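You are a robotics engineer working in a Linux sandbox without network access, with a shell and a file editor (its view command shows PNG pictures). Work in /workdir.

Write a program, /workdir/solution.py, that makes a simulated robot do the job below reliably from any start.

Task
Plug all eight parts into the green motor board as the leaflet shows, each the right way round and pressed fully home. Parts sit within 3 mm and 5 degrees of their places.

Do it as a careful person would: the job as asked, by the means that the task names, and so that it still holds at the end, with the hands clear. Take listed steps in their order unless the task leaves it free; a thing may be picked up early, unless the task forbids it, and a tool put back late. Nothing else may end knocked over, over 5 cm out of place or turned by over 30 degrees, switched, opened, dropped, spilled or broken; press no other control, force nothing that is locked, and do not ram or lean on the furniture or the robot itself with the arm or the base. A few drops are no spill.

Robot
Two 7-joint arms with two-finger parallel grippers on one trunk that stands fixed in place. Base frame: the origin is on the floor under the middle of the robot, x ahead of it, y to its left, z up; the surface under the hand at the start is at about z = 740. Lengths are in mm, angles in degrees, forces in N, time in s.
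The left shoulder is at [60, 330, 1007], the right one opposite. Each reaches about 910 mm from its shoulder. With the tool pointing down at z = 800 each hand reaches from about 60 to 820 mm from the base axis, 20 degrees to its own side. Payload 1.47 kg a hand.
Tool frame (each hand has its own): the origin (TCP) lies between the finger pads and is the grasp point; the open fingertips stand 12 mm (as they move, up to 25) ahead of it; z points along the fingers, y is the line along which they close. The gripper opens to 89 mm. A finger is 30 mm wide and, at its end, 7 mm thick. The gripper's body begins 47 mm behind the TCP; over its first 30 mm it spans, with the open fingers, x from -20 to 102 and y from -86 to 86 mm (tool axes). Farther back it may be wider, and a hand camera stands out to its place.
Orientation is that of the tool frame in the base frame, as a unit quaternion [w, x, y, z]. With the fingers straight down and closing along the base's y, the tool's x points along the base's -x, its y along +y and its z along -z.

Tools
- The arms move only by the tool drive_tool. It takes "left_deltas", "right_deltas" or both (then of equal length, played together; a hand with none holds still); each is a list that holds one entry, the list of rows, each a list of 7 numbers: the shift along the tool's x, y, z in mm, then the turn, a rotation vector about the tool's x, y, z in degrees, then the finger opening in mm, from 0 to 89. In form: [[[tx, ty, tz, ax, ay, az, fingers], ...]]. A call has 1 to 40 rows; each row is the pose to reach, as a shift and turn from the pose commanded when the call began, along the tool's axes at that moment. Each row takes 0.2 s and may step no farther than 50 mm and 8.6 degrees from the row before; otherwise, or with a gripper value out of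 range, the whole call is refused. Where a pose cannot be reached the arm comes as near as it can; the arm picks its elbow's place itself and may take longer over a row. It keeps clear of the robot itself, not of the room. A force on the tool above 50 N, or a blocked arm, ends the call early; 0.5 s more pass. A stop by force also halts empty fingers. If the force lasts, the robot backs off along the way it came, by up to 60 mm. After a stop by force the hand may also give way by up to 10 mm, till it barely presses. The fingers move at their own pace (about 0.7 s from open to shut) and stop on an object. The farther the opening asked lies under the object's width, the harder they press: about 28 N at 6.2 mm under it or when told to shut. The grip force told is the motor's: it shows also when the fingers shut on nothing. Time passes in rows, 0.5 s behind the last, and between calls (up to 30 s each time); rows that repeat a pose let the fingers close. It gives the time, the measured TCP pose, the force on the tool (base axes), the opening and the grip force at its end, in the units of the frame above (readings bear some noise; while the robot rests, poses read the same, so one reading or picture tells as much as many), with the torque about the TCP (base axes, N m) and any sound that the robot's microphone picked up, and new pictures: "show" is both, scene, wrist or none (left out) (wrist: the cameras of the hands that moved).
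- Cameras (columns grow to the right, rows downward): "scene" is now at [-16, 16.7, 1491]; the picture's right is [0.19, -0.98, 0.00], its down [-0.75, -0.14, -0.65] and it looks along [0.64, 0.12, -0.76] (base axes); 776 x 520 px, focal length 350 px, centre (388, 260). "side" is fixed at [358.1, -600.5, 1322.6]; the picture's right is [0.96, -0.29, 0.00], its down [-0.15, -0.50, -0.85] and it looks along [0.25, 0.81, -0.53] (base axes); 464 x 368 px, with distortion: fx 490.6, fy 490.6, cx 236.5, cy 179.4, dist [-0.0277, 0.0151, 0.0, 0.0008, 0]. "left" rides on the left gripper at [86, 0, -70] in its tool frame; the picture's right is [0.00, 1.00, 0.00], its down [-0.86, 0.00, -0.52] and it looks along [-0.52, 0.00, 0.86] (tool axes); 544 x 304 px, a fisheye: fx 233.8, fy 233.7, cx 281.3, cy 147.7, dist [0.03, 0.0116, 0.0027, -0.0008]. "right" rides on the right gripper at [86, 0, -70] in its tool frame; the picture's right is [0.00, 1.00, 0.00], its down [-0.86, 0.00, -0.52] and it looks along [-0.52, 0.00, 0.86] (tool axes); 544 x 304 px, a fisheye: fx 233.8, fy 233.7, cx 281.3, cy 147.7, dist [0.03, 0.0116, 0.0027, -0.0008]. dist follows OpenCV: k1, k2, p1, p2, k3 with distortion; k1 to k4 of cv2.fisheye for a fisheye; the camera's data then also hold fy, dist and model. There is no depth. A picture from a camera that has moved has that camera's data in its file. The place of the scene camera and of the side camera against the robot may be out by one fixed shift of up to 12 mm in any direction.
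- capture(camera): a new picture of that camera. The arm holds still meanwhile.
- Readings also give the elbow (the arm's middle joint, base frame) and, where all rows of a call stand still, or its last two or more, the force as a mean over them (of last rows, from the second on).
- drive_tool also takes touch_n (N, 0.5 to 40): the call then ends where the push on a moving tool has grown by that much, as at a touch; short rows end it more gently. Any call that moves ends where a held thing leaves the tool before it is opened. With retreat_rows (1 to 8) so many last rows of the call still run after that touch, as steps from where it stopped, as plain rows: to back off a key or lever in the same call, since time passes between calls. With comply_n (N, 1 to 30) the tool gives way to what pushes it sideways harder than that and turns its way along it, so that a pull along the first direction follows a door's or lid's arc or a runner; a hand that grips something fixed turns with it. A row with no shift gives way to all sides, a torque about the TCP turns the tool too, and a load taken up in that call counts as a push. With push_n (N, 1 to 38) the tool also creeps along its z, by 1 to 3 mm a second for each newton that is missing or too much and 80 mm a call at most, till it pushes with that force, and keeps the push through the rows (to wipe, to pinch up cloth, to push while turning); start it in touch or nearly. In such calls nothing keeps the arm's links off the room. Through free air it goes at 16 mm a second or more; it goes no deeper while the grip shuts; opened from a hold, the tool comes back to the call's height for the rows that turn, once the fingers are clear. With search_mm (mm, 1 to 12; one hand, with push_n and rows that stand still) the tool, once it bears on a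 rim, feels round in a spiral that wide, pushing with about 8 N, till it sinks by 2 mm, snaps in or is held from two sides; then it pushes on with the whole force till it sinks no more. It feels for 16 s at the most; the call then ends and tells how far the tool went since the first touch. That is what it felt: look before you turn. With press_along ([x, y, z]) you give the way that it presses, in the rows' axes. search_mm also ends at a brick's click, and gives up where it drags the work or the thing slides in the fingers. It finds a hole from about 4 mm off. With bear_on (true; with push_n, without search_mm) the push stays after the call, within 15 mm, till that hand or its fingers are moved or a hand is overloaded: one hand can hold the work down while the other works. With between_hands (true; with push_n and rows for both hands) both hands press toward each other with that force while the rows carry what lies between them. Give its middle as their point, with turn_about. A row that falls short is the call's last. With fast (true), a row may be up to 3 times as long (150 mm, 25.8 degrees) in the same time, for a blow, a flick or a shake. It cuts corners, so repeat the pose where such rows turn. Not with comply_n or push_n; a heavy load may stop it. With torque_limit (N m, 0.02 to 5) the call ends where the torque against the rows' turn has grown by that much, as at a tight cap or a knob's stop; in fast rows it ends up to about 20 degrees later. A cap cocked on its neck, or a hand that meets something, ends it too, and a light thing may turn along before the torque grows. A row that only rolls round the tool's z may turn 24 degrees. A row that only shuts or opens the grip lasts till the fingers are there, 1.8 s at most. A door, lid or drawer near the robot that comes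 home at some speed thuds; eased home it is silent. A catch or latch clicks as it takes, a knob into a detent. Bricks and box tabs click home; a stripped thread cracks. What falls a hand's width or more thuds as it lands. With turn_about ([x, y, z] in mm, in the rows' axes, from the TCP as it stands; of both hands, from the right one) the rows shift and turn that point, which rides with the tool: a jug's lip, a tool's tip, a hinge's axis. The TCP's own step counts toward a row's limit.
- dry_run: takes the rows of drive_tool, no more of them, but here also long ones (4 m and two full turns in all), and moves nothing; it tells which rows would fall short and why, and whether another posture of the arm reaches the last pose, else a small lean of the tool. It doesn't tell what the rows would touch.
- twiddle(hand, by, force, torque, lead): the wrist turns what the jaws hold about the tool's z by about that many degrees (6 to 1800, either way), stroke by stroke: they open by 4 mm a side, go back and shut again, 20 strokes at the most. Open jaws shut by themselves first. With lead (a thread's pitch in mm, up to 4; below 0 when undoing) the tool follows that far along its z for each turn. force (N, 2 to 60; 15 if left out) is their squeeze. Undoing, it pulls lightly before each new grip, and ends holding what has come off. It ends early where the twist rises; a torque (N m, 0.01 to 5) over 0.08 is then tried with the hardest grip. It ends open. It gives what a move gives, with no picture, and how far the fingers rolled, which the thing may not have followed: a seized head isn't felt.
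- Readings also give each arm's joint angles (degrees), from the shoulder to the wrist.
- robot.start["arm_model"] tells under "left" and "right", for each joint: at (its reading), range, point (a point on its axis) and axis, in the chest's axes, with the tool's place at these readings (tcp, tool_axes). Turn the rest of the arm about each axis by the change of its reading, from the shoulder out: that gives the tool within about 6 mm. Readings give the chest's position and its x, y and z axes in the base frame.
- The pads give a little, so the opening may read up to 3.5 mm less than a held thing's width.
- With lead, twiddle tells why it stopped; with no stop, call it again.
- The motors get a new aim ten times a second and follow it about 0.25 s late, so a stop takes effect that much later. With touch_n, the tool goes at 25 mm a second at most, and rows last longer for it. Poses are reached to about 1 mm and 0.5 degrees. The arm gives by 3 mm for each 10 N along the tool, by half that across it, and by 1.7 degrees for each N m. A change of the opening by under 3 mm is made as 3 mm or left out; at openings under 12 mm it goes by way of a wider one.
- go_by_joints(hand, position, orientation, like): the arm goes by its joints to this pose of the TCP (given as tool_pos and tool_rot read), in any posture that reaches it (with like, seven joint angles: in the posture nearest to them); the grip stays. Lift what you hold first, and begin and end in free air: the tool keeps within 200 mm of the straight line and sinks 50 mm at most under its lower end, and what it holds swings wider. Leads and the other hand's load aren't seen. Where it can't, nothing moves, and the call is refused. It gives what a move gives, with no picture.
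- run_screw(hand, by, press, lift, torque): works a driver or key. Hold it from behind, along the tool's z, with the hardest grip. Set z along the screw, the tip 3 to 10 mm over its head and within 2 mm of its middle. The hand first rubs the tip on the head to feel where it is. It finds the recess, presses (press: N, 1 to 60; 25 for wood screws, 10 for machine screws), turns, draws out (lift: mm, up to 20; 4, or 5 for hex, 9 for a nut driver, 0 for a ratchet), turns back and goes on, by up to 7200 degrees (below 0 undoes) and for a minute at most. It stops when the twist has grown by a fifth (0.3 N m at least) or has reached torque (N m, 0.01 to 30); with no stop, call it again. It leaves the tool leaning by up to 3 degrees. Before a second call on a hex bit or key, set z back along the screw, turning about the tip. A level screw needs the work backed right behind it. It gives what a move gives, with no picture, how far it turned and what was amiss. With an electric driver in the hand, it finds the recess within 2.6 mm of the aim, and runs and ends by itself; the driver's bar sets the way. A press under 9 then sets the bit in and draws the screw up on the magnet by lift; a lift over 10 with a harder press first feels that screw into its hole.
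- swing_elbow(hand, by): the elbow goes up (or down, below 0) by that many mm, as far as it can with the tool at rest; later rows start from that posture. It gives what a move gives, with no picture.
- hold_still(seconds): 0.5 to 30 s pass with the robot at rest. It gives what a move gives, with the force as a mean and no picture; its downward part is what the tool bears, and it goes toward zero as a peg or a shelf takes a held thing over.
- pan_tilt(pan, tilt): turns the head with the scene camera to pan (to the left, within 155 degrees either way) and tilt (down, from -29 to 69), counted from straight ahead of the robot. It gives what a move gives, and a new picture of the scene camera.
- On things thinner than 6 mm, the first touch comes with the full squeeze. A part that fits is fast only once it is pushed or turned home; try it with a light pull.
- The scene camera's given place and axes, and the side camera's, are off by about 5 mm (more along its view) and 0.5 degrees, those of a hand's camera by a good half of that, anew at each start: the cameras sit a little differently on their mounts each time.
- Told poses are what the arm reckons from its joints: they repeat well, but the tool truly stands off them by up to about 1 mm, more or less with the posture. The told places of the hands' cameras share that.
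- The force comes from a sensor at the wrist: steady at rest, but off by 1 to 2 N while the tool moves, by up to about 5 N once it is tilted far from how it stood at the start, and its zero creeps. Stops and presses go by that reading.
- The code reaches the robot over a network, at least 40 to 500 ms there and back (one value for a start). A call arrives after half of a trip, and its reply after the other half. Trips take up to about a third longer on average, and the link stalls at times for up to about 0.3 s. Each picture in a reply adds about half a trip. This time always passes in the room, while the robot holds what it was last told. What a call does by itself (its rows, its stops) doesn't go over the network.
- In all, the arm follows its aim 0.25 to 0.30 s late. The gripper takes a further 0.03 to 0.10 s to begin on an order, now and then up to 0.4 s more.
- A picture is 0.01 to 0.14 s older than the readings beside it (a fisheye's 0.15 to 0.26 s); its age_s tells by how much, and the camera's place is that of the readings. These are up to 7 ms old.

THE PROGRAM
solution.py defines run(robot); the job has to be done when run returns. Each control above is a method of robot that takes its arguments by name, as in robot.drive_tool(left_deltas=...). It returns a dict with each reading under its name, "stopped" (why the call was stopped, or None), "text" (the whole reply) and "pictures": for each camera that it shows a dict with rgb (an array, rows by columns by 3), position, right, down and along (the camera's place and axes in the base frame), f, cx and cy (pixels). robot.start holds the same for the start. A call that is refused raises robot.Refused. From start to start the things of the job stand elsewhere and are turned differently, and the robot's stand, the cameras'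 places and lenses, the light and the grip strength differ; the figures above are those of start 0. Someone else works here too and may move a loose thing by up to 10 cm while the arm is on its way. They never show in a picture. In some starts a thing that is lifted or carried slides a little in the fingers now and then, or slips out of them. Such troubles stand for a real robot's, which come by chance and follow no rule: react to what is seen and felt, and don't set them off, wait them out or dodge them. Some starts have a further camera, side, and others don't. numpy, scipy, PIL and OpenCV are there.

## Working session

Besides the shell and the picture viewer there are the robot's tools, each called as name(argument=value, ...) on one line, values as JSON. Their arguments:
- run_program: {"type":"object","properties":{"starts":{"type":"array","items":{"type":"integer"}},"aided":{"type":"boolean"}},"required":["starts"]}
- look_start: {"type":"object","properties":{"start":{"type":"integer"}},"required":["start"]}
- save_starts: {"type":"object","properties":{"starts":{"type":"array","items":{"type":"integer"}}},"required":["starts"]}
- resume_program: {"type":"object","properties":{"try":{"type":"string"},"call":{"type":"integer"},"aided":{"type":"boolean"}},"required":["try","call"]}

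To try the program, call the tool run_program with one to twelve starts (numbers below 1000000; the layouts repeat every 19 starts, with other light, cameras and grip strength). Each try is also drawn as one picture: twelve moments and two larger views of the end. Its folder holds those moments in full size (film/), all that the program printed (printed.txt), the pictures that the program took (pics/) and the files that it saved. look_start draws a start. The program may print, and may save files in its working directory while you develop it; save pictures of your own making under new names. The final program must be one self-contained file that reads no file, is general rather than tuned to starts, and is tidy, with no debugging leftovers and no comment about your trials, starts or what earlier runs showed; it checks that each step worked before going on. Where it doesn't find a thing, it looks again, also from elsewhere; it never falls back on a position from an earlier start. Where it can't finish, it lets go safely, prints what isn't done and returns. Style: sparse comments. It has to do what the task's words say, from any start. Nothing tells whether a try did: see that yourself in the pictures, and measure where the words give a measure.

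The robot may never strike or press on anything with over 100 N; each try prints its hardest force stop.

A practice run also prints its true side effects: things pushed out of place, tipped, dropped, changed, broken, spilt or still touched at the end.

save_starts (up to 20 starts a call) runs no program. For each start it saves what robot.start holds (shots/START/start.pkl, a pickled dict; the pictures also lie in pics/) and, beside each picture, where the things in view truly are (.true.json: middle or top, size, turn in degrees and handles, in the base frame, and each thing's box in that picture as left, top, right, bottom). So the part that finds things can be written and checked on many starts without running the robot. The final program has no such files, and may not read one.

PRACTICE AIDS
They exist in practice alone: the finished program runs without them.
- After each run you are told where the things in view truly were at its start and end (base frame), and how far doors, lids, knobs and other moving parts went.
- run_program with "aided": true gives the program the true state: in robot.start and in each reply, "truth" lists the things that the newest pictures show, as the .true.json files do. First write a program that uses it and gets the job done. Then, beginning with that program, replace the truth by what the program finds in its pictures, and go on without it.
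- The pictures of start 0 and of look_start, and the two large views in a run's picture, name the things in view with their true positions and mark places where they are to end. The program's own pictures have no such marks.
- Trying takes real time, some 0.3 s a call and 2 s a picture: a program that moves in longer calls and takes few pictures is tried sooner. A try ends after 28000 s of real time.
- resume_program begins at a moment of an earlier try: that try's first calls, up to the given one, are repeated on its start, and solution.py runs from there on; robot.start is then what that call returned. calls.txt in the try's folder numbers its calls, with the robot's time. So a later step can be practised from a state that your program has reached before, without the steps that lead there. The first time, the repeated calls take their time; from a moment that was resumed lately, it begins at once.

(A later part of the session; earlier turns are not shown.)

run_program(starts=[57,58,59,60,61,62,63,64,65,66,67,68], aided=true)

```text
start 57: the program ran to its end; ended at 1327 s after 656 calls; force stops 0; side effects: none; picture: runs/028_start57/film.png
truly, at the start (base frame, mm): motor board middle [634.0, 141.0, 759.0], turned -137.0 degrees; processor module middle [547.0, -37.0, 762.0], turned -90.0 degrees; motor driver middle [653.0, -25.0, 763.0], turned -90.0 degrees; motor driver middle [653.0, -80.0, 763.0], turned -90.0 degrees; motor driver middle [653.0, -135.0, 763.0], turned -90.0 degrees; relay middle [585.0, -45.0, 761.0], turned 102.0 degrees; fuse middle [622.0, -31.0, 754.0], turned 21.0 degrees; terminal plug middle [600.0, -135.0, 762.0], turned -90.0 degrees; speed knob middle [547.0, -122.0, 760.0], turned -90.0 degrees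; module board middle [595.0, -80.0, 749.0], turned -90.0 degrees
truly, at the end (base frame, mm): motor board middle [634.0, 141.0, 759.0], turned -137.0 degrees; processor module middle [652.0, 190.0, 770.0], turned -137.0 degrees; motor driver middle [663.0, 134.0, 771.0], turned -137.0 degrees; motor driver middle [694.0, 162.0, 771.0], turned -137.0 degrees; motor driver middle [632.0, 105.0, 771.0], turned -137.0 degrees; relay middle [587.0, 130.0, 775.0], turned 43.0 degrees; fuse middle [564.0, 109.0, 770.0], turned -137.0 degrees; terminal plug middle [603.0, 78.0, 771.0], turned -137.0 degrees; speed knob middle [613.0, 155.0, 775.0], turned -24.0 degrees
Trying again: the fuse slipped out.
seat speed knob False 16
All eight parts are home.
filled 8 calls 656 pics 120 cpu 178

start 58: the program ran to its end; ended at 1006 s after 543 calls; force stops 0; side effects: none; picture: runs/028_start58/film.png
truly, at the start (base frame, mm): motor board middle [593.0, 179.0, 759.0], turned 94.0 degrees; processor module middle [553.0, -66.0, 762.0], turned 171.0 degrees; motor driver middle [653.0, -25.0, 763.0], turned -90.0 degrees; motor driver middle [653.0, -80.0, 763.0], turned -90.0 degrees; motor driver middle [653.0, -135.0, 763.0], turned -90.0 degrees; relay middle [600.0, -25.0, 767.0], turned -90.0 degrees; fuse middle [600.0, -80.0, 762.0], turned -90.0 degrees; terminal plug middle [578.0, -109.0, 759.0], turned -11.0 degrees; speed knob middle [547.0, -122.0, 760.0], turned -90.0 degrees; module board middle [595.0, -80.0, 749.0], turned -90.0 degrees
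truly, at the end (base frame, mm): motor board middle [593.0, 179.0, 759.0], turned 94.0 degrees; processor module middle [620.0, 134.0, 770.0], turned 94.0 degrees; motor driver middle [569.0, 161.0, 771.0], turned 94.0 degrees; motor driver middle [572.0, 119.0, 771.0], turned 94.0 degrees; motor driver middle [566.0, 203.0, 771.0], turned 94.0 degrees; relay middle [614.0, 222.0, 775.0], turned -86.0 degrees; fuse middle [612.0, 253.0, 770.0], turned -86.0 degrees; terminal plug middle [564.0, 243.0, 771.0], turned -86.0 degrees; speed knob middle [617.0, 186.0, 775.0], turned -119.0 degrees
seat speed knob False 16
All eight parts are home.
filled 8 calls 543 pics 94 cpu 146

start 59: the program ran to its end; ended at 1063 s after 570 calls; force stops 0; side effects: none; picture: runs/028_start59/film.png
truly, at the start (base frame, mm): motor board middle [587.0, 228.0, 759.0], turned -132.0 degrees; processor module middle [549.0, 17.0, 762.0], turned -93.0 degrees; motor driver middle [656.0, 24.0, 763.0], turned -93.0 degrees; motor driver middle [639.0, -44.0, 763.0], turned -7.0 degrees; motor driver middle [650.0, -86.0, 763.0], turned -93.0 degrees; relay middle [603.0, 27.0, 767.0], turned -93.0 degrees; fuse middle [586.0, -51.0, 754.0], turned -91.0 degrees; terminal plug middle [597.0, -83.0, 762.0], turned -93.0 degrees; speed knob middle [545.0, -67.0, 760.0], turned -93.0 degrees; module board middle [595.0, -28.0, 749.0], turned -93.0 degrees
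truly, at the end (base frame, mm): motor board middle [587.0, 228.0, 759.0], turned -132.0 degrees; processor module middle [601.0, 279.0, 770.0], turned -132.0 degrees; motor driver middle [616.0, 223.0, 771.0], turned -132.0 degrees; motor driver middle [645.0, 254.0, 771.0], turned -132.0 degrees; motor driver middle [588.0, 192.0, 771.0], turned -132.0 degrees; relay middle [541.0, 213.0, 775.0], turned -132.0 degrees; fuse middle [520.0, 190.0, 770.0], turned -133.0 degrees; terminal plug middle [561.0, 162.0, 771.0], turned 48.0 degrees; speed knob middle [565.0, 240.0, 775.0], turned -37.0 degrees
seat relay False 26
seat speed knob False 18
All eight parts are home.
filled 8 calls 570 pics 103 cpu 166

start 60: the program ran to its end; ended at 1259 s after 584 calls; force stops 0; side effects: none; picture: runs/028_start60/film.png
truly, at the start (base frame, mm): motor board middle [637.0, 213.0, 759.0], turned -36.0 degrees; processor module middle [597.0, -37.0, 762.0], turned -90.0 degrees; motor driver middle [703.0, -25.0, 763.0], turned -90.0 degrees; motor driver middle [703.0, -80.0, 763.0], turned -90.0 degrees; motor driver middle [703.0, -135.0, 763.0], turned -90.0 degrees; relay middle [650.0, -25.0, 767.0], turned -90.0 degrees; fuse middle [650.0, -80.0, 762.0], turned -90.0 degrees; terminal plug middle [650.0, -135.0, 762.0], turned -90.0 degrees; speed knob middle [597.0, -122.0, 760.0], turned -90.0 degrees; module board middle [645.0, -80.0, 749.0], turned -90.0 degrees
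truly, at the end (base frame, mm): motor board middle [637.0, 213.0, 759.0], turned -36.0 degrees; processor module middle [585.0, 221.0, 770.0], turned -36.0 degrees; motor driver middle [673.0, 218.0, 771.0], turned -36.0 degrees; motor driver middle [639.0, 242.0, 771.0], turned -36.0 degrees; motor driver middle [605.0, 267.0, 771.0], turned -36.0 degrees; relay middle [657.0, 169.0, 775.0], turned -36.0 degrees; fuse middle [682.0, 150.0, 770.0], turned -35.0 degrees; terminal plug middle [705.0, 194.0, 771.0], turned -36.0 degrees; speed knob middle [628.0, 190.0, 775.0], turned -74.0 degrees
seat processor module False 26
seat relay False 24
All eight parts are home.
filled 8 calls 584 pics 101 cpu 172

start 61: the program ran to its end; ended at 1153 s after 608 calls; force stops 0; side effects: none; picture: runs/028_start61/film.png
truly, at the start (base frame, mm): motor board middle [635.0, 103.0, 759.0], turned -131.0 degrees; processor module middle [547.0, -87.0, 762.0], turned -90.0 degrees; motor driver middle [643.0, -73.0, 763.0], turned -177.0 degrees; motor driver middle [653.0, -130.0, 763.0], turned -90.0 degrees; motor driver middle [639.0, -189.0, 763.0], turned 167.0 degrees; relay middle [600.0, -75.0, 767.0], turned -90.0 degrees; fuse middle [621.0, -136.0, 754.0], turned -93.0 degrees; terminal plug middle [600.0, -185.0, 762.0], turned -90.0 degrees; speed knob middle [547.0, -172.0, 760.0], turned -90.0 degrees; module board middle [595.0, -130.0, 749.0], turned -90.0 degrees
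truly, at the end (base frame, mm): motor board middle [635.0, 103.0, 759.0], turned -131.0 degrees; processor module middle [647.0, 153.0, 770.0], turned -131.0 degrees; motor driver middle [692.0, 130.0, 771.0], turned -131.0 degrees; motor driver middle [664.0, 98.0, 771.0], turned -131.0 degrees; motor driver middle [636.0, 67.0, 771.0], turned -131.0 degrees; relay middle [589.0, 87.0, 775.0], turned -131.0 degrees; fuse middle [569.0, 64.0, 770.0], turned -131.0 degrees; terminal plug middle [610.0, 37.0, 771.0], turned -131.0 degrees; speed knob middle [613.0, 114.0, 775.0], turned -26.0 degrees
seat processor module False 26
seat terminal plug False 25
seat speed knob False 15
All eight parts are home.
filled 8 calls 608 pics 100 cpu 158

start 62: the program ran to its end; ended at 1235 s after 647 calls; force stops 0; side effects: none; picture: runs/028_start62/film.png
truly, at the start (base frame, mm): motor board middle [677.0, 104.0, 759.0], turned -145.0 degrees; processor module middle [609.0, -77.0, 762.0], turned -73.0 degrees; motor driver middle [703.0, -75.0, 763.0], turned -90.0 degrees; motor driver middle [703.0, -130.0, 763.0], turned -90.0 degrees; motor driver middle [703.0, -185.0, 763.0], turned -90.0 degrees; relay middle [650.0, -75.0, 767.0], turned -90.0 degrees; fuse middle [632.0, -150.0, 754.0], turned -119.0 degrees; terminal plug middle [650.0, -185.0, 762.0], turned -90.0 degrees; speed knob middle [605.0, -182.0, 760.0], turned 88.0 degrees; module board middle [645.0, -130.0, 749.0], turned -90.0 degrees
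truly, at the end (base frame, mm): motor board middle [676.0, 104.0, 759.0], turned -145.0 degrees; processor module middle [701.0, 150.0, 770.0], turned -145.0 degrees; motor driver middle [738.0, 116.0, 771.0], turned -145.0 degrees; motor driver middle [704.0, 93.0, 771.0], turned -145.0 degrees; motor driver middle [669.0, 69.0, 771.0], turned -145.0 degrees; relay middle [628.0, 100.0, 775.0], turned -146.0 degrees; fuse middle [602.0, 82.0, 770.0], turned 35.0 degrees; terminal plug middle [636.0, 46.0, 771.0], turned -146.0 degrees; speed knob middle [658.0, 120.0, 775.0], turned 102.0 degrees
seat processor module False 26
seat relay False 26
seat speed knob False 17
All eight parts are home.
filled 8 calls 647 pics 114 cpu 186

start 63: the program ran to its end; ended at 1081 s after 564 calls; force stops 0; side effects: none; picture: runs/028_start63/film.png
truly, at the start (base frame, mm): motor board middle [561.0, 269.0, 759.0], turned 75.0 degrees; processor module middle [535.0, 5.0, 762.0], turned -87.0 degrees; motor driver middle [641.0, 23.0, 763.0], turned -87.0 degrees; motor driver middle [643.0, -32.0, 763.0], turned -87.0 degrees; motor driver middle [646.0, -87.0, 763.0], turned -87.0 degrees; relay middle [603.0, -33.0, 767.0], turned -100.0 degrees; fuse middle [569.0, 9.0, 754.0], turned 3.0 degrees; terminal plug middle [593.0, -89.0, 762.0], turned -87.0 degrees; speed knob middle [560.0, -61.0, 760.0], turned -175.0 degrees; module board middle [585.0, -35.0, 749.0], turned -87.0 degrees; controller leaflet middle [849.0, 221.0, 873.0], turned -89.0 degrees
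truly, at the end (base frame, mm): motor board middle [561.0, 269.0, 759.0], turned 75.0 degrees; processor module middle [572.0, 218.0, 770.0], turned 75.0 degrees; motor driver middle [532.0, 260.0, 771.0], turned 75.0 degrees; motor driver middle [522.0, 219.0, 771.0], turned 75.0 degrees; motor driver middle [543.0, 300.0, 771.0], turned 75.0 degrees; relay middle [594.0, 303.0, 775.0], turned -105.0 degrees; fuse middle [602.0, 333.0, 770.0], turned -104.0 degrees; terminal plug middle [553.0, 339.0, 771.0], turned -105.0 degrees; speed knob middle [585.0, 268.0, 775.0], turned -80.0 degrees
seat processor module False 25
seat relay False 25
seat terminal plug False 26
seat speed knob False 17
All eight parts are home.
filled 8 calls 564 pics 105 cpu 157

start 64: the program ran to its end; ended at 1182 s after 539 calls; force stops 1, the hardest at 50 N; side effects: none; picture: runs/028_start64/film.png
truly, at the start (base frame, mm): motor board middle [537.0, 288.0, 759.0], turned -141.0 degrees; processor module middle [547.0, 63.0, 762.0], turned -90.0 degrees; motor driver middle [653.0, 75.0, 763.0], turned -90.0 degrees; motor driver middle [653.0, 20.0, 763.0], turned -90.0 degrees; motor driver middle [653.0, -35.0, 763.0], turned -90.0 degrees; relay middle [601.0, 63.0, 761.0], turned -134.0 degrees; fuse middle [638.0, 39.0, 754.0], turned -92.0 degrees; terminal plug middle [600.0, -35.0, 762.0], turned -90.0 degrees; speed knob middle [555.0, -38.0, 760.0], turned 51.0 degrees; module board middle [595.0, 20.0, 749.0], turned -90.0 degrees; controller leaflet middle [857.0, 330.0, 873.0], turned -88.0 degrees
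truly, at the end (base frame, mm): motor board middle [537.0, 288.0, 759.0], turned -141.0 degrees; processor module middle [558.0, 336.0, 770.0], turned -141.0 degrees; motor driver middle [598.0, 306.0, 771.0], turned -141.0 degrees; motor driver middle [565.0, 279.0, 771.0], turned -141.0 degrees; motor driver middle [533.0, 253.0, 771.0], turned -141.0 degrees; relay middle [490.0, 280.0, 775.0], turned -140.0 degrees; fuse middle [466.0, 260.0, 770.0], turned 40.0 degrees; terminal plug middle [502.0, 227.0, 771.0], turned 40.0 degrees; speed knob middle [517.0, 303.0, 775.0], turned 105.0 degrees
seat processor module False 26
seat relay False 26
seat speed knob False 16
All eight parts are home.
filled 8 calls 539 pics 102 cpu 138

start 65: the program ran to its end; ended at 1805 s after 653 calls; force stops 0; side effects: mc driver3 on the floor; picture: runs/028_start65/film.png
truly, at the start (base frame, mm): motor board middle [598.0, 235.0, 759.0], turned -33.0 degrees; processor module middle [547.0, 13.0, 762.0], turned -90.0 degrees; motor driver middle [653.0, 25.0, 763.0], turned -90.0 degrees; motor driver middle [653.0, -30.0, 763.0], turned -90.0 degrees; motor driver middle [653.0, -85.0, 763.0], turned -90.0 degrees; relay middle [600.0, 25.0, 767.0], turned -90.0 degrees; fuse middle [600.0, -30.0, 762.0], turned -90.0 degrees; terminal plug middle [601.0, -64.0, 759.0], turned -61.0 degrees; speed knob middle [551.0, -54.0, 760.0], turned -175.0 degrees; module board middle [595.0, -30.0, 749.0], turned -90.0 degrees
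truly, at the end (base frame, mm): motor board middle [598.0, 235.0, 759.0], turned -33.0 degrees; processor module middle [546.0, 241.0, 770.0], turned -33.0 degrees; motor driver middle [598.0, 265.0, 771.0], turned -33.0 degrees; motor driver middle [563.0, 288.0, 771.0], turned -33.0 degrees; motor driver middle [-647.0, -582.0, 14.0], turned 82.0 degrees; relay middle [600.0, 25.0, 767.0], turned -90.0 degrees; fuse middle [600.0, -30.0, 762.0], turned -90.0 degrees; terminal plug middle [601.0, -64.0, 759.0], turned -37.0 degrees; speed knob middle [551.0, -54.0, 760.0], turned -175.0 degrees
Trying again: the motor driver is no longer where it was.
Trying again: the motor driver slipped out.
Trying again: the motor driver slipped out.
Trying again: no motor driver was found.
Trying again: no motor driver was found.
Trying again: no motor driver was found.
Trying again: no motor driver was found.
Trying again: no motor driver was found.
Trying again: no motor driver was found.
Trying again: no motor driver was found.
Trying again: no motor driver was found.
Trying again: no motor driver was found.
Trying again: no motor driver was found.
Trying again: no motor driver was found.
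Trying again: no motor driver was found.
Stopped: the motor driver could not be plugged in.
Not plugged in: motor driver, relay, fuse, terminal plug, speed knob.
filled 3 calls 653 pics 192 cpu 397

start 66: the program ran to its end; ended at 1027 s after 545 calls; force stops 0; side effects: none; picture: runs/028_start66/film.png
truly, at the start (base frame, mm): motor board middle [536.0, 130.0, 759.0], turned 22.0 degrees; processor module middle [547.0, -37.0, 762.0], turned -90.0 degrees; motor driver middle [653.0, -25.0, 763.0], turned -90.0 degrees; motor driver middle [653.0, -80.0, 763.0], turned -90.0 degrees; motor driver middle [552.0, -88.0, 763.0], turned -86.0 degrees; relay middle [600.0, -25.0, 767.0], turned -90.0 degrees; fuse middle [600.0, -80.0, 762.0], turned -90.0 degrees; terminal plug middle [600.0, -135.0, 762.0], turned -90.0 degrees; speed knob middle [547.0, -122.0, 760.0], turned -90.0 degrees; module board middle [595.0, -80.0, 749.0], turned -90.0 degrees; controller leaflet middle [841.0, 135.0, 873.0], turned -92.0 degrees
truly, at the end (base frame, mm): motor board middle [589.0, 124.0, 759.0], turned 24.0 degrees; processor module middle [556.0, 83.0, 770.0], turned 24.0 degrees; motor driver middle [564.0, 141.0, 771.0], turned 24.0 degrees; motor driver middle [602.0, 158.0, 771.0], turned 24.0 degrees; motor driver middle [525.0, 124.0, 771.0], turned 24.0 degrees; relay middle [637.0, 119.0, 775.0], turned -156.0 degrees; fuse middle [665.0, 132.0, 770.0], turned 23.0 degrees; terminal plug middle [639.0, 174.0, 771.0], turned -156.0 degrees; speed knob middle [604.0, 105.0, 775.0], turned -42.0 degrees
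seat processor module False 26
seat speed knob False 18
All eight parts are home.
filled 8 calls 545 pics 90 cpu 143

start 67: the program ran to its end; ended at 1353 s after 652 calls; force stops 0; side effects: none; picture: runs/028_start67/film.png
truly, at the start (base frame, mm): motor board middle [722.0, 234.0, 759.0], turned 15.0 degrees; processor module middle [647.0, 13.0, 762.0], turned -90.0 degrees; motor driver middle [645.0, -80.0, 763.0], turned -63.0 degrees; motor driver middle [753.0, -30.0, 763.0], turned -90.0 degrees; motor driver middle [753.0, -85.0, 763.0], turned -90.0 degrees; relay middle [700.0, 25.0, 767.0], turned -90.0 degrees; fuse middle [718.0, -49.0, 754.0], turned -68.0 degrees; terminal plug middle [700.0, -85.0, 762.0], turned -90.0 degrees; speed knob middle [657.0, -35.0, 760.0], turned 173.0 degrees; module board middle [695.0, -30.0, 749.0], turned -90.0 degrees
truly, at the end (base frame, mm): motor board middle [722.0, 234.0, 759.0], turned 15.0 degrees; processor module middle [683.0, 199.0, 770.0], turned 15.0 degrees; motor driver middle [740.0, 265.0, 771.0], turned 15.0 degrees; motor driver middle [659.0, 243.0, 771.0], turned 15.0 degrees; motor driver middle [700.0, 254.0, 771.0], turned 15.0 degrees; relay middle [768.0, 221.0, 775.0], turned -165.0 degrees; fuse middle [798.0, 229.0, 770.0], turned -165.0 degrees; terminal plug middle [779.0, 275.0, 771.0], turned -165.0 degrees; speed knob middle [734.0, 212.0, 775.0], turned -152.0 degrees
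seat processor module False 26
seat relay False 25
seat speed knob False 17
All eight parts are home.
filled 8 calls 652 pics 119 cpu 190

start 68: the program ran to its end; ended at 1270 s after 664 calls; force stops 0; side effects: none; picture: runs/028_start68/film.png
truly, at the start (base frame, mm): motor board middle [654.0, 178.0, 759.0], turned -114.0 degrees; processor module middle [647.0, -87.0, 762.0], turned -90.0 degrees; motor driver middle [753.0, -75.0, 763.0], turned -90.0 degrees; motor driver middle [753.0, -130.0, 763.0], turned -90.0 degrees; motor driver middle [753.0, -185.0, 763.0], turned -90.0 degrees; relay middle [711.0, -84.0, 761.0], turned 104.0 degrees; fuse middle [700.0, -130.0, 762.0], turned -90.0 degrees; terminal plug middle [700.0, -185.0, 762.0], turned -90.0 degrees; speed knob middle [663.0, -136.0, 760.0], turned 83.0 degrees; module board middle [695.0, -130.0, 749.0], turned -90.0 degrees
truly, at the end (base frame, mm): motor board middle [654.0, 178.0, 759.0], turned -114.0 degrees; processor module middle [651.0, 231.0, 770.0], turned -114.0 degrees; motor driver middle [666.0, 145.0, 771.0], turned -114.0 degrees; motor driver middle [683.0, 183.0, 771.0], turned -114.0 degrees; motor driver middle [700.0, 221.0, 771.0], turned -114.0 degrees; relay middle [615.0, 150.0, 775.0], turned 66.0 degrees; fuse middle [602.0, 122.0, 770.0], turned -114.0 degrees; terminal plug middle [650.0, 108.0, 771.0], turned -114.0 degrees; speed knob middle [630.0, 183.0, 775.0], turned 158.0 degrees
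seat relay False 27
seat relay False 25
seat speed knob False 19
All eight parts are home.
filled 8 calls 664 pics 116 cpu 170
```

```bash
cd /workdir; grep -n "slipped" runs/028_start65/notes.txt; awk '/3: the motor driver is home/{f=1} f{print; n++} n>70{exit}' runs/028_start65/notes.txt | cut -c1-220
```

```text
148:238  49 >>> Trying again: the motor driver slipped out.
160:264  57 >>> Trying again: the motor driver slipped out.
222  44 >>> 3: the motor driver is home.
222  44 plans ((1.37 left insert) (0.84 left set_down) (0.65 right insert) (1.06 right set_down))
228  47 examine left motor driver ([651.8 -85.6 765.3] 0.13 0.65)
228  47 plans ((1.37 left insert) (0.84 left set_down))
230  48 pick [ 0.2  0.   0.5 -0.1 -0.1  0.1] 0.73 0.53
234  48 grasp 12.90 12.70 None [-0.2 -0.4  0.8 -0.3 -0.1 -0.1]
235  49     true-in-hand [-0.  -0.8 -0.6] tilt 0 0
235  49 hold [-0.2  0.1] 0.59 80 free [-0.4  0.  -0.   0.1 -2.8 -0.2] 0.60 12.70
236  49 lift [ 0.1  0.1 -0.1]
238  49 STOP stopped in row 8 (left hand): the held thing left the tool; the commanded pose is now the measured one
238  49 >>> Trying again: the motor driver slipped out.
246  52 examine left motor driver ([578.8 139.4 749.8] 179.73 0.79)
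246  52 plans ((-inf left insert) (-0.20 left set_down) (0.40 left pass_over) (-inf right insert) (-0.20 right set_down) (0.78 right pass_over))
247  52 jump left [370. 470. 940.] [-144.   40.  128.  142.  -33.   69.    4.]
254  55 examine right motor driver ([579.  140.2 749.2] 179.61 0.95)
254  55 plans ((-inf right insert) (-0.20 right set_down) (0.78 right pass_over))
256  56 pick [-1.1  0.2 -0.2 -0.2 -0.6 -0.6] 0.90 0.54
260  56 grasp 29.90 30.00 None [-0.   0.8  0.7  0.2 -0.   0.2]
261  57     true-in-hand [ 1.1 -0.1 -0.5] tilt 180 179
261  57 hold [-0.7 -0.4] 0.71 84 free [-0.7 -0.1  0.   6.6 -0.3 -0. ] 0.77 30.00
262  57 lift [ 0.1  0.  -0.2]
264  57 STOP stopped in row 14 (right hand): the held thing left the tool; the commanded pose is now the measured one
264  57 >>> Trying again: the motor driver slipped out.
265  57 SOUND heard: thud
272  60 examine right motor driver None
287  65 jump right [ 370. -470.  940.] [-45. -26.  19. 145.  10.  60. -32.]
296  69 >>> Trying again: no motor driver was found.
305  71 jump left [370. 470. 940.] [-45. -25.  19. 144.   9.  60. -32.]
323  78 >>> Trying again: no motor driver was found.
326  78 jump left [370. 470. 940.] [-59. -28.  32. 144.  16.  61. -38.]
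350  87 >>> Trying again: no motor driver was found.
353  87 jump left [370. 470. 940.] [-59. -28.  32. 144.  16.  61. -38.]
373  95 examine left motor driver None
374  95 jump left [370. 470. 940.] [-154.   34.  135.  143.  -26.   65.   -2.]
384  99 >>> Trying again: no motor driver was found.
398 104 examine left motor driver None
399 104 jump left [370. 470. 940.] [-138.   46.  124.  142.  -39.   73.   10.]
417 111 >>> Trying again: no motor driver was found.
420 111 jump left [370. 470. 940.] [-59. -28.  32. 144.  16.  61. -38.]
449 122 examine left motor driver None
451 123 >>> Trying again: no motor driver was found.
454 123 jump left [370. 470. 940.] [-66. -30.  38. 144.  20.  63. -42.]
466 128 examine left motor driver None
467 128 jump left [370. 470. 940.] [-148.   38.  130.  143.  -31.   67.    2.]
481 134 examine left motor driver None
482 134 jump left [370. 470. 940.] [-154.   34.  135.  144.  -26.   64.   -2.]
492 138 >>> Trying again: no motor driver was found.
506 143 examine left motor driver None
507 143 jump left [370. 470. 940.] [-137.   48.  123.  142.  -40.   74.   11.]
526 150 >>> Trying again: no motor driver was found.
529 150 jump left [370. 470. 940.] [-59. -28.  32. 144.  16.  61. -38.]
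553 159 >>> Trying again: no motor driver was found.
556 159 jump left [370. 470. 940.] [-59. -28.  32. 144.  16.  61. -38.]
568 164 examine left motor driver None
569 164 jump left [370. 470. 940.] [-147.   38.  130.  143.  -31.   67.    2.]
587 171 >>> Trying again: no motor driver was found.
590 171 jump left [370. 470. 940.] [-59. -27.  31. 144.  16.  61. -38.]
610 179 examine left motor driver None
611 179 jump left [370. 470. 940.] [-153.   35.  134.  143.  -27.   65.   -1.]
621 183 >>> Trying again: no motor driver was found.
630 185 jump left [370. 470. 940.] [-45. -25.  19. 145.  10.  59. -32.]
649 192 >>> Trying again: no motor driver was found.
651 192 >>> Stopped: the motor driver could not be plugged in.
652 192 jump left [370. 470. 940.] [-58. -28.  30. 144.  16.  61. -38.]
653 192 >>> Not plugged in: motor driver, relay, fuse, terminal plug, speed knob.
```

View /workdir/runs/028_start65/film.png

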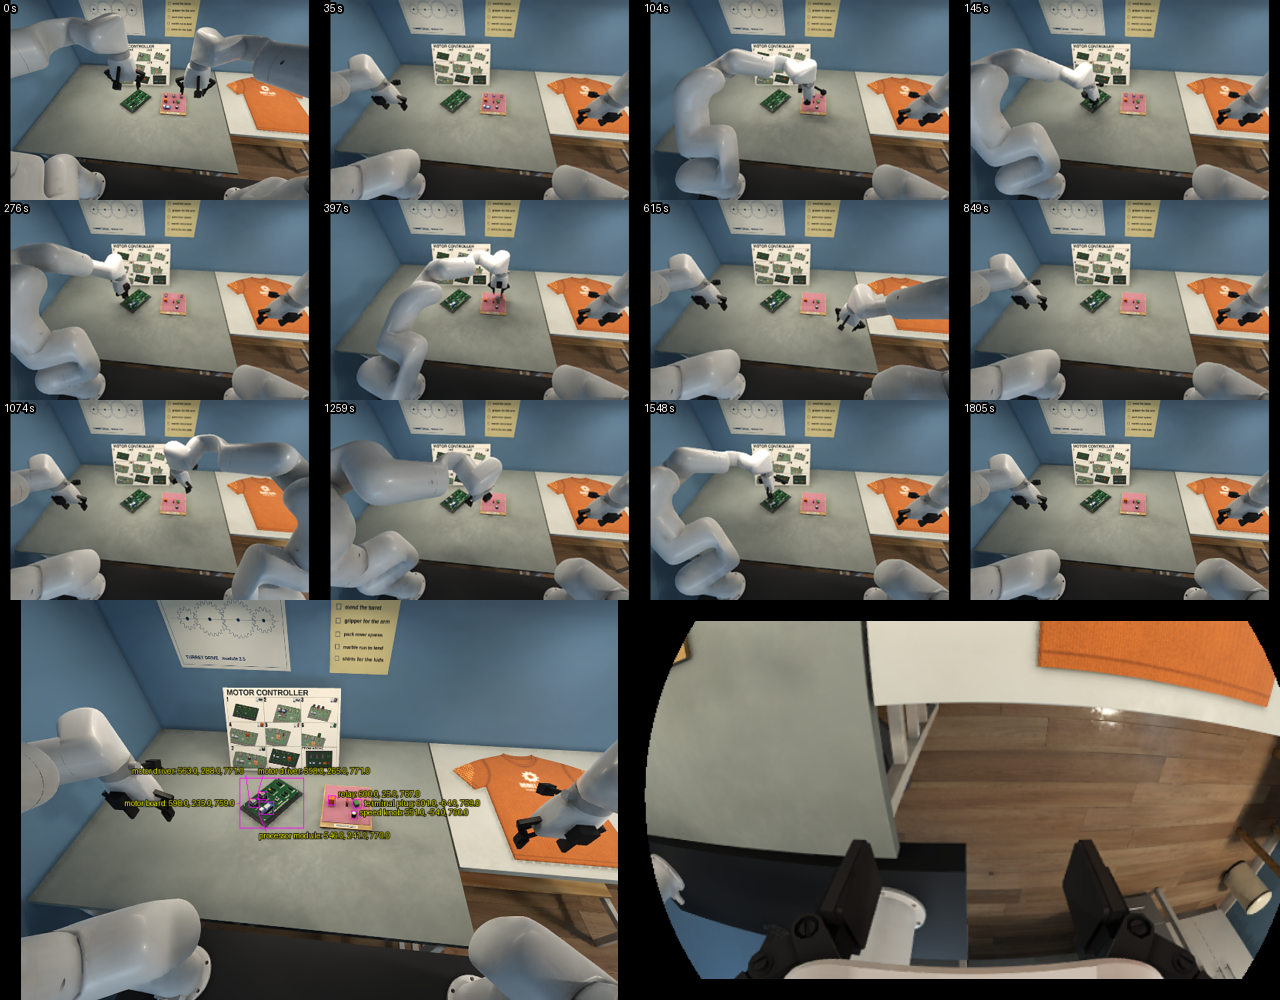

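```bash
cd /workdir; awk '$1>=234 && $1<=268' runs/028_start65/moves.txt | cut -c1-330; sed -n 234,268p runs/028_start65/calls.txt | cut -c1-200; cat runs/028_start65/printed.txt | head -20; ls runs/028_start65 runs/028_start65/film
```

```text
234 l {'grip': 0, 'rest': 3} want [ 0.  0.  0. -0. -0.  0.] off [ 0.   0.1 -0.  -0.  -0.   0. ] F [-0.5 -0.2 -0.4] q [ 19  61  32  61 -40  60  54] open 12.7 | 
235 l {'rest': 1, 'show': 'wrist'} want [ 0. -0.  0. -0. -0.  0.] off [ 0. -0.  0. -0. -0.  0.] F [-0.5 -0.1 -0.2] q [ 19  61  32  61 -40  60  54] open 12.7 | 
236 l {'pace': 1.5, 'rest': 1} want [ 1.6 -0.  -8.9 -0.  -0.   0. ] off [ 0.3 -0.4  0.2 -0.  -0.   0. ] F [-0.4 -0.2 -0.4] q [ 19  61  33  61 -40  60  54] open 12.7 | 
237 l {'pace': 12} want [  6.5  -0.1 -36.2  -0.   -0.    0. ] off [-0.5  0.1 -0.  -0.  -0.1  0. ] F [-0.4 -0.1 -0.3] q [ 20  58  33  59 -38  64  53] open 12.7 | 
238 l {'pace': 35} want [ -17.6 -322.7   -2.5    9.6   -0.2  -55.9] off [-106.7   78.8  -18.    -4.    -1.2   23. ] F [-0.6 -0.1 -0.2] q [ -2  38  32  93 -33  53  77] open 0.0 | 
239 l {'grip': 18.7, 'rest': 2} want [-0.  0.  0. -0. -0.  0.] off [ 0.3 -0.4 -0.2  0.  -0.1  0. ] F [-0.7 -0.1 -0.1] q [ -2  38  32  93 -33  53  77] open 18.8 | 
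240 l {'pace': 12} want [  0.   0. -50.  -0.   0.   0.] off [-0.5 -0.5 -0.4 -0.   0.   0. ] F [-0.5 -0.1 -0.3] q [ -2  33  33  92 -29  58  75] open 18.8 | 
241 l {'pace': 35} want [-12.3   4.7  63.5   1.8  -8.5 -20.2] off [-0.1  0.5  0.1  0.2 -0.3 -0.2] F [-0.3 -0.4 -0.2] q [  0  41  30  88 -22  57  89] open 88.3 | 
242 l {'rest': 1, 'show': 'wrist'} want [-0. -0.  0.  0. -0.  0.] off [ 0.1 -0.1  0.1 -0.2  0.1  0. ] F [-0.3  0.  -0.4] q [  0  41  30  88 -23  57  89] open 88.3 | 
243 l {'pace': 35} want [  3.7 -28.4   8.5 -12.9  17.3  74.4] off [ 0.  -0.  -0.2 -0.3 -0.   0.3] F [-0.7 -0.4 -0.2] q [-19  33  40 116 -47  24  33] open 88.3 | 
244 l {'rest': 1, 'show': 'wrist'} want [-0.  0.  0. -0.  0.  0.] off [ 0.2  0.1  0.1  0.1 -0.  -0.2] F [-0.5 -0.6 -0.4] q [-19  33  40 116 -47  24  33] open 88.3 | 
245 l {'pace': 35} want [ 22.8 -10.9  13.2 -13.  -17.1  74.1] off [ 0.  -0.8 -0.3  0.5 -0.   0.2] F [-0.5 -0.1 -0.1] q [-18  53  53  87 -46  63 -51] open 88.3 | 
246 l {'rest': 1, 'show': 'wrist'} want [-0. -0.  0.  0.  0.  0.] off [-0.1  0.6  0.5 -0.1 -0.1 -0.2] F [-0.8 -0.2 -0.5] q [-18  53  53  87 -46  63 -51] open 88.3 | 
247 l {'pace': 35} want [-323.   305.9 -132.    -0.4   -0.3  -96.5] off [ 1.4  1.2 -1.9  0.  -0.3 -0. ] F [-0.7  0.1 -0.4] q [-144   40  128  142  -33   69    4] open 88.3 | 
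249 r {'pace': 35} want [ 197.4 -616.4  129.1    0.1   -0.    32.6] off [ 0.2  0.1  0.7  0.  -0.3 -0.1] F [ 0.2 -0.6 -0.4] q [ 32  60  23  55 -21  69  84] open 88.7 | 
250 r {'rest': 1, 'show': 'wrist'} want [ 0. -0.  0.  0. -0.  0.] off [ 0.9 -0.3 -0.4  0.   0.1  0.1] F [0.5 0.  0. ] q [ 32  60  23  55 -21  69  84] open 88.7 | 
251 r {'pace': 35} want [  2.6  28.2  -4.8  12.9  17.1 -74.2] off [-0.3 -0.4 -1.2  0.   0.1  0.1] F [ 0.5 -0.2 -0.3] q [ 12  44  35  96 -42  32  26] open 88.7 | 
252 r {'rest': 1, 'show': 'wrist'} want [-0.  0. -0. -0. -0.  0.] off [ 0.   0.2  0.2  0.  -0.1  0. ] F [ 0.3 -0.3  0. ] q [ 12  44  35  96 -42  32  26] open 88.7 | 
253 r {'pace': 35} want [ 23.3  10.9  14.1  13.  -17.1 -74.3] off [ 0.8 -0.   0.6  0.1 -0.3 -0.2] F [-0.1 -0.1  0.3] q [ 21  66  44  53 -41  74 -60] open 88.7 | 
254 r {'rest': 1, 'show': 'wrist'} want [-0.  0.  0. -0.  0. -0.] off [-0.4  0.   0.1 -0.1  0.1  0.1] F [ 0.4 -0.2  0.1] q [ 21  66  44  53 -41  74 -60] open 88.7 | 
255 r {'pace': 35} want [  9.8  -0.3  -9.9   0.5   0.6 120.4] off [ 1.   0.1  0.3 -0.   0.1  0.1] F [ 0.5 -0.3  0. ] q [ 27  61  31  53 -28  71  56] open 60.0 | 
256 r {'rest': 1, 'show': 'wrist'} want [ 0. -0.  0. -0. -0.  0.] off [-0.2 -0.2 -0.3  0.1 -0.  -0.1] F [ 0.4 -0.1  0. ] q [ 27  62  31  53 -28  71  56] open 60.0 | 
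257 r {'grip': np.float64(35.9), 'pace': 10} want [-2.5 -0.1 20.4 -0.2  0.5  0.7] off [-0.4 -0.3 -1.  -0.2  0.  -0.1] F [ 0.6 -0.3  0.2] q [ 28  62  30  55 -29  68  58] open 35.9 | 
258 r {'pace': 2.5, 'touch_n': 3.0} want [ 0.4  0.3 23.   0.2 -0.   0.1] off [0.1 0.7 1.  0.3 0.  0.4] F [ 0.3 -0.1  0.1] q [ 27  63  30  57 -29  66  58] open 35.9 | 
259 r {'pace': 0.6, 'touch_n': 3.0} want [-0.1 -0.7 -1.  -0.3 -0.  -0.4] off [ 0.4  0.2 -0.3 -0.2  0.  -0.2] F [ 0.1 -0.2  0.1] q [ 28  64  29  56 -29  66  58] open 35.9 | 
260 r {'grip': 0, 'rest': 3} want [ 0.  0.  0. -0.  0. -0.] off [-0.4 -1.  -0.4 -0.   0.  -0. ] F [ 0.3 -0.2  0.8] q [ 28  64  29  56 -29  66  58] open 30.0 | 
261 r {'rest': 1, 'show': 'wrist'} want [ 0. -0.  0. -0.  0. -0.] off [ 0.1 -0.   0.  -0.   0.  -0. ] F [ 0.4 -0.2  0.9] q [ 28  64  29  56 -29  66  58] open 30.0 | 
262 r {'pace': 1.5, 'rest': 1} want [ 0.1 -0.  -9.  -0.   0.  -0. ] off [-0.4  0.7  0.7 -0.   0.  -0. ] F [ 0.4 -0.1 -0.1] q [ 28  63  29  56 -29  67  58] open 30.0 | 
263 r {'pace': 12} want [  0.6  -0.  -49.1  -0.    0.   -0. ] off [ 0.1 -0.1 -0.4  0.1 -0.3 -0. ] F [ 0.1  0.  -0.2] q [ 28  60  30  52 -27  73  56] open 30.0 | 
264 r {'pace': 35} want [-155.4  359.7   -1.2   -0.1   -0.3    0. ] off [ 0.2  0.5 -0.   0.1  0.5 -0. ] F [ 0.4 -0.2 -0.1] q [-16 -10  36 150   9  38  16] open 0.0 | 
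265 r {'grip': 36.0, 'rest': 2} want [-0. -0.  0.  0. -0. -0.] off [ 0.1 -0.2  0.  -0.  -0.1  0. ] F [0.4 0.1 0.1] q [-16 -10  36 150   9  38  16] open 35.9 | 
266 r {'pace': 12} want [ -0.   0. -50.   0.  -0.  -0.] off [-0.7 -0.  -0.  -0.   0.   0.1] F [ 0.3  0.  -0.1] q [-14 -18  33 147  13  48  13] open 35.9 | 
267 r {'pace': 35} want [-6.3 -8.5 62.3 -0.3 -0.3 52. ] off [ 0.4 -0.2  0.3 -0.1  0.1  0. ] F [ 0.5 -0.1  0.1] q [-22  -8  45 151  10  36  70] open 88.7 | 
268 r {'rest': 1, 'show': 'wrist'} want [ 0. -0.  0.  0. -0.  0.] off [-0.1 -0.2 -0.2  0.   0.  -0.2] F [0.4 0.  0.2] q [-22  -8  45 151  10  36  69] open 88.7 | 
234 518.6 s drive_tool
235 519.6 s drive_tool
236 521.8 s drive_tool
237 523.2 s drive_tool
238 525.2 s drive_tool
239 526.7 s drive_tool
240 528.4 s drive_tool
241 529.8 s drive_tool
242 530.9 s drive_tool
243 534.0 s drive_tool
244 535.0 s drive_tool
245 538.2 s drive_tool
246 539.2 s drive_tool
247 551.9 s drive_tool
248 556.1 s go_by_joints
249 561.6 s drive_tool
250 562.7 s drive_tool
251 565.8 s drive_tool
252 566.9 s drive_tool
253 570.0 s drive_tool
254 571.0 s drive_tool
255 583.7 s drive_tool
256 584.8 s drive_tool
257 586.2 s drive_tool
258 588.9 s drive_tool
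259 590.2 s drive_tool
260 591.8 s drive_tool
261 592.9 s drive_tool
262 595.0 s drive_tool
263 596.7 s drive_tool
264 600.3 s drive_tool
265 601.9 s drive_tool
266 603.5 s drive_tool
267 605.8 s drive_tool
268 606.9 s drive_tool
Trying again: the motor driver is no longer where it was.
Trying again: the motor driver slipped out.
Trying again: the motor driver slipped out.
Trying again: no motor driver was found.
Trying again: no motor driver was found.
Trying again: no motor driver was found.
Trying again: no motor driver was found.
Trying again: no motor driver was found.
Trying again: no motor driver was found.
Trying again: no motor driver was found.
Trying again: no motor driver was found.
Trying again: no motor driver was found.
Trying again: no motor driver was found.
Trying again: no motor driver was found.
Trying again: no motor driver was found.
Stopped: the motor driver could not be plugged in.
Not plugged in: motor driver, relay, fuse, terminal plug, speed knob.
filled 3 calls 653 pics 192 cpu 397
runs/028_start65:
calls.txt
film
film.png
log.pkl
moves.txt
notes.txt
pics
printed.txt
solution.py

runs/028_start65/film:
00_0s.png
01_35s.png
02_104s.png
03_145s.png
04_276s.png
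05_397s.png
06_615s.png
07_849s.png
08_1074s.png
09_1259s.png
10_1548s.png
11_1805s.png
```

```bash
cd /workdir; grep -h "slipped\|left the tool\|shifted in" runs/02[0-8]_*/notes.txt /dev/null | wc -l; for f in runs/0{19,20,21,22,26,28}_*/notes.txt; do grep -H "left the tool\|shifted in\|slipped" $f | cut -c1-170; done
```

```text
62
runs/019_start0/notes.txt: 30   9 STOP stopped in row 3 (left hand): the held thing left the tool; the commanded pose is now the measured one
runs/020_start1/notes.txt: 66  15 STOP stopped in row 6 (left hand): the held thing left the tool; the commanded pose is now the measured one
runs/020_start1/notes.txt:228  54 STOP stopped in row 4 (left hand): the held thing left the tool; the commanded pose is now the measured one
runs/020_start1/notes.txt:228  54 >>> Trying again: the relay slipped out.
runs/020_start1/notes.txt:266  65 STOP stopped in row 17 (left hand): the held thing left the tool; the commanded pose is now the measured one
runs/020_start1/notes.txt:266  65 >>> Trying again: the relay slipped out.
runs/020_start2/notes.txt:130  37 >>> Trying again: the motor driver has shifted in the fingers.
runs/020_start3/notes.txt: 74  18 STOP stopped in row 6 (left hand): the held thing left the tool; the commanded pose is now the measured one
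runs/020_start3/notes.txt: 98  21 STOP stopped in row 6 (left hand): the held thing left the tool; the commanded pose is now the measured one
runs/020_start3/notes.txt:508 123 >>> Trying again: the speed knob has shifted in the fingers.
runs/020_start3/notes.txt:556 133 >>> Trying again: the speed knob has shifted in the fingers.
runs/021_start10/notes.txt:416 106 STOP stopped in row 8 (left hand): the held thing left the tool; the commanded pose is now the measured one
runs/021_start10/notes.txt:416 106 >>> Trying again: the terminal plug slipped out.
runs/021_start5/notes.txt: 84  23 STOP stopped in row 10 (right hand): the held thing left the tool; the commanded pose is now the measured one
runs/021_start5/notes.txt: 84  23 >>> Trying again: the motor driver slipped out.
runs/021_start5/notes.txt:125  35 STOP stopped in row 7 (right hand): the held thing left the tool; the commanded pose is now the measured one
runs/021_start5/notes.txt:125  35 >>> Trying again: the motor driver slipped out.
runs/021_start5/notes.txt:158  44 STOP stopped in row 25 (left hand): the held thing left the tool; the commanded pose is now the measured one
runs/021_start5/notes.txt:158  44 >>> Trying again: the motor driver slipped out.
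runs/021_start6/notes.txt: 40  13 >>> Trying again: the processor module slipped out.
runs/021_start6/notes.txt: 62  16 STOP stopped in row 3 (left hand): the held thing left the tool; the commanded pose is now the measured one
runs/021_start6/notes.txt:272  68 STOP stopped in row 4 (right hand): the held thing left the tool; the commanded pose is now the measured one
runs/021_start6/notes.txt:272  68 >>> Trying again: the fuse slipped out.
runs/021_start6/notes.txt:320  85 STOP stopped in row 5 (left hand): the held thing left the tool; the commanded pose is now the measured one
runs/021_start6/notes.txt:320  85 >>> Trying again: the fuse slipped out.
runs/022_start1/notes.txt: 90  17 STOP stopped in row 5 (left hand): the held thing left the tool; the commanded pose is now the measured one
runs/022_start1/notes.txt:249  56 STOP stopped in row 4 (left hand): the held thing left the tool; the commanded pose is now the measured one
runs/022_start1/notes.txt:249  56 >>> Trying again: the relay slipped out.
runs/022_start1/notes.txt:294  69 STOP stopped in row 5 (left hand): the held thing left the tool; the commanded pose is now the measured one
runs/022_start1/notes.txt:294  69 >>> Trying again: the relay slipped out.
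runs/022_start1/notes.txt:341  82 STOP stopped in row 8 (left hand): the held thing left the tool; the commanded pose is now the measured one
runs/022_start1/notes.txt:341  82 >>> Trying again: the relay slipped out.
runs/022_start1/notes.txt:473 115 STOP stopped in row 8 (right hand): the held thing left the tool; the commanded pose is now the measured one
runs/022_start1/notes.txt:473 115 >>> Trying again: the terminal plug slipped out.
runs/022_start1/notes.txt:520 129 STOP stopped in row 5 (left hand): the held thing left the tool; the commanded pose is now the measured one
runs/022_start1/notes.txt:520 129 >>> Trying again: the terminal plug slipped out.
runs/022_start12/notes.txt: 77  17 STOP stopped in row 5 (left hand): the held thing left the tool; the commanded pose is now the measured one
runs/022_start19/notes.txt: 91  20 STOP stopped in row 3 (left hand): the held thing left the tool; the commanded pose is now the measured one
runs/022_start34/notes.txt: 74  18 STOP stopped in row 6 (left hand): the held thing left the tool; the commanded pose is now the measured one
runs/022_start35/notes.txt:198  57 >>> Trying again: the relay slipped out.
runs/022_start35/notes.txt:199  57 STOP stopped in row 3 (left hand): the held thing left the tool; the commanded pose is now the measured one
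runs/026_start22/notes.txt: 71  14 STOP stopped in row 6 (left hand): the held thing left the tool; the commanded pose is now the measured one
runs/026_start24/notes.txt: 72  16 STOP stopped in row 2 (left hand): the held thing left the tool; the commanded pose is now the measured one
runs/026_start29/notes.txt:231  49 STOP stopped in row 10 (left hand): the held thing left the tool; the commanded pose is now the measured one
runs/026_start29/notes.txt:231  49 >>> Trying again: the motor driver slipped out.
runs/026_start29/notes.txt:427  94 STOP stopped in row 5 (left hand): the held thing left the tool; the commanded pose is now the measured one
runs/026_start29/notes.txt:427  94 >>> Trying again: the relay slipped out.
runs/026_start30/notes.txt: 84  18 STOP stopped in row 2 (left hand): the held thing left the tool; the commanded pose is now the measured one
runs/026_start30/notes.txt:224  47 STOP stopped in row 8 (left hand): the held thing left the tool; the commanded pose is now the measured one
runs/026_start30/notes.txt:224  47 >>> Trying again: the motor driver slipped out.
runs/026_start55/notes.txt: 68  14 STOP stopped in row 3 (left hand): the held thing left the tool; the commanded pose is now the measured one
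runs/026_start55/notes.txt:218  43 STOP stopped in row 11 (left hand): the held thing left the tool; the commanded pose is now the measured one
runs/026_start55/notes.txt:218  43 >>> Trying again: the motor driver slipped out.
runs/028_start57/notes.txt:417  76 STOP stopped in row 14 (right hand): the held thing left the tool; the commanded pose is now the measured one
runs/028_start57/notes.txt:417  76 >>> Trying again: the fuse slipped out.
runs/028_start59/notes.txt: 74  14 STOP stopped in row 6 (left hand): the held thing left the tool; the commanded pose is now the measured one
runs/028_start61/notes.txt: 79  15 STOP stopped in row 1 (left hand): the held thing left the tool; the commanded pose is now the measured one
runs/028_start62/notes.txt: 81  15 STOP stopped in row 2 (left hand): the held thing left the tool; the commanded pose is now the measured one
runs/028_start65/notes.txt: 70  14 STOP stopped in row 5 (left hand): the held thing left the tool; the commanded pose is now the measured one
runs/028_start65/notes.txt:238  49 STOP stopped in row 8 (left hand): the held thing left the tool; the commanded pose is now the measured one
runs/028_start65/notes.txt:238  49 >>> Trying again: the motor driver slipped out.
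runs/028_start65/notes.txt:264  57 STOP stopped in row 14 (right hand): the held thing left the tool; the commanded pose is now the measured one
runs/028_start65/notes.txt:264  57 >>> Trying again: the motor driver slipped out.
```

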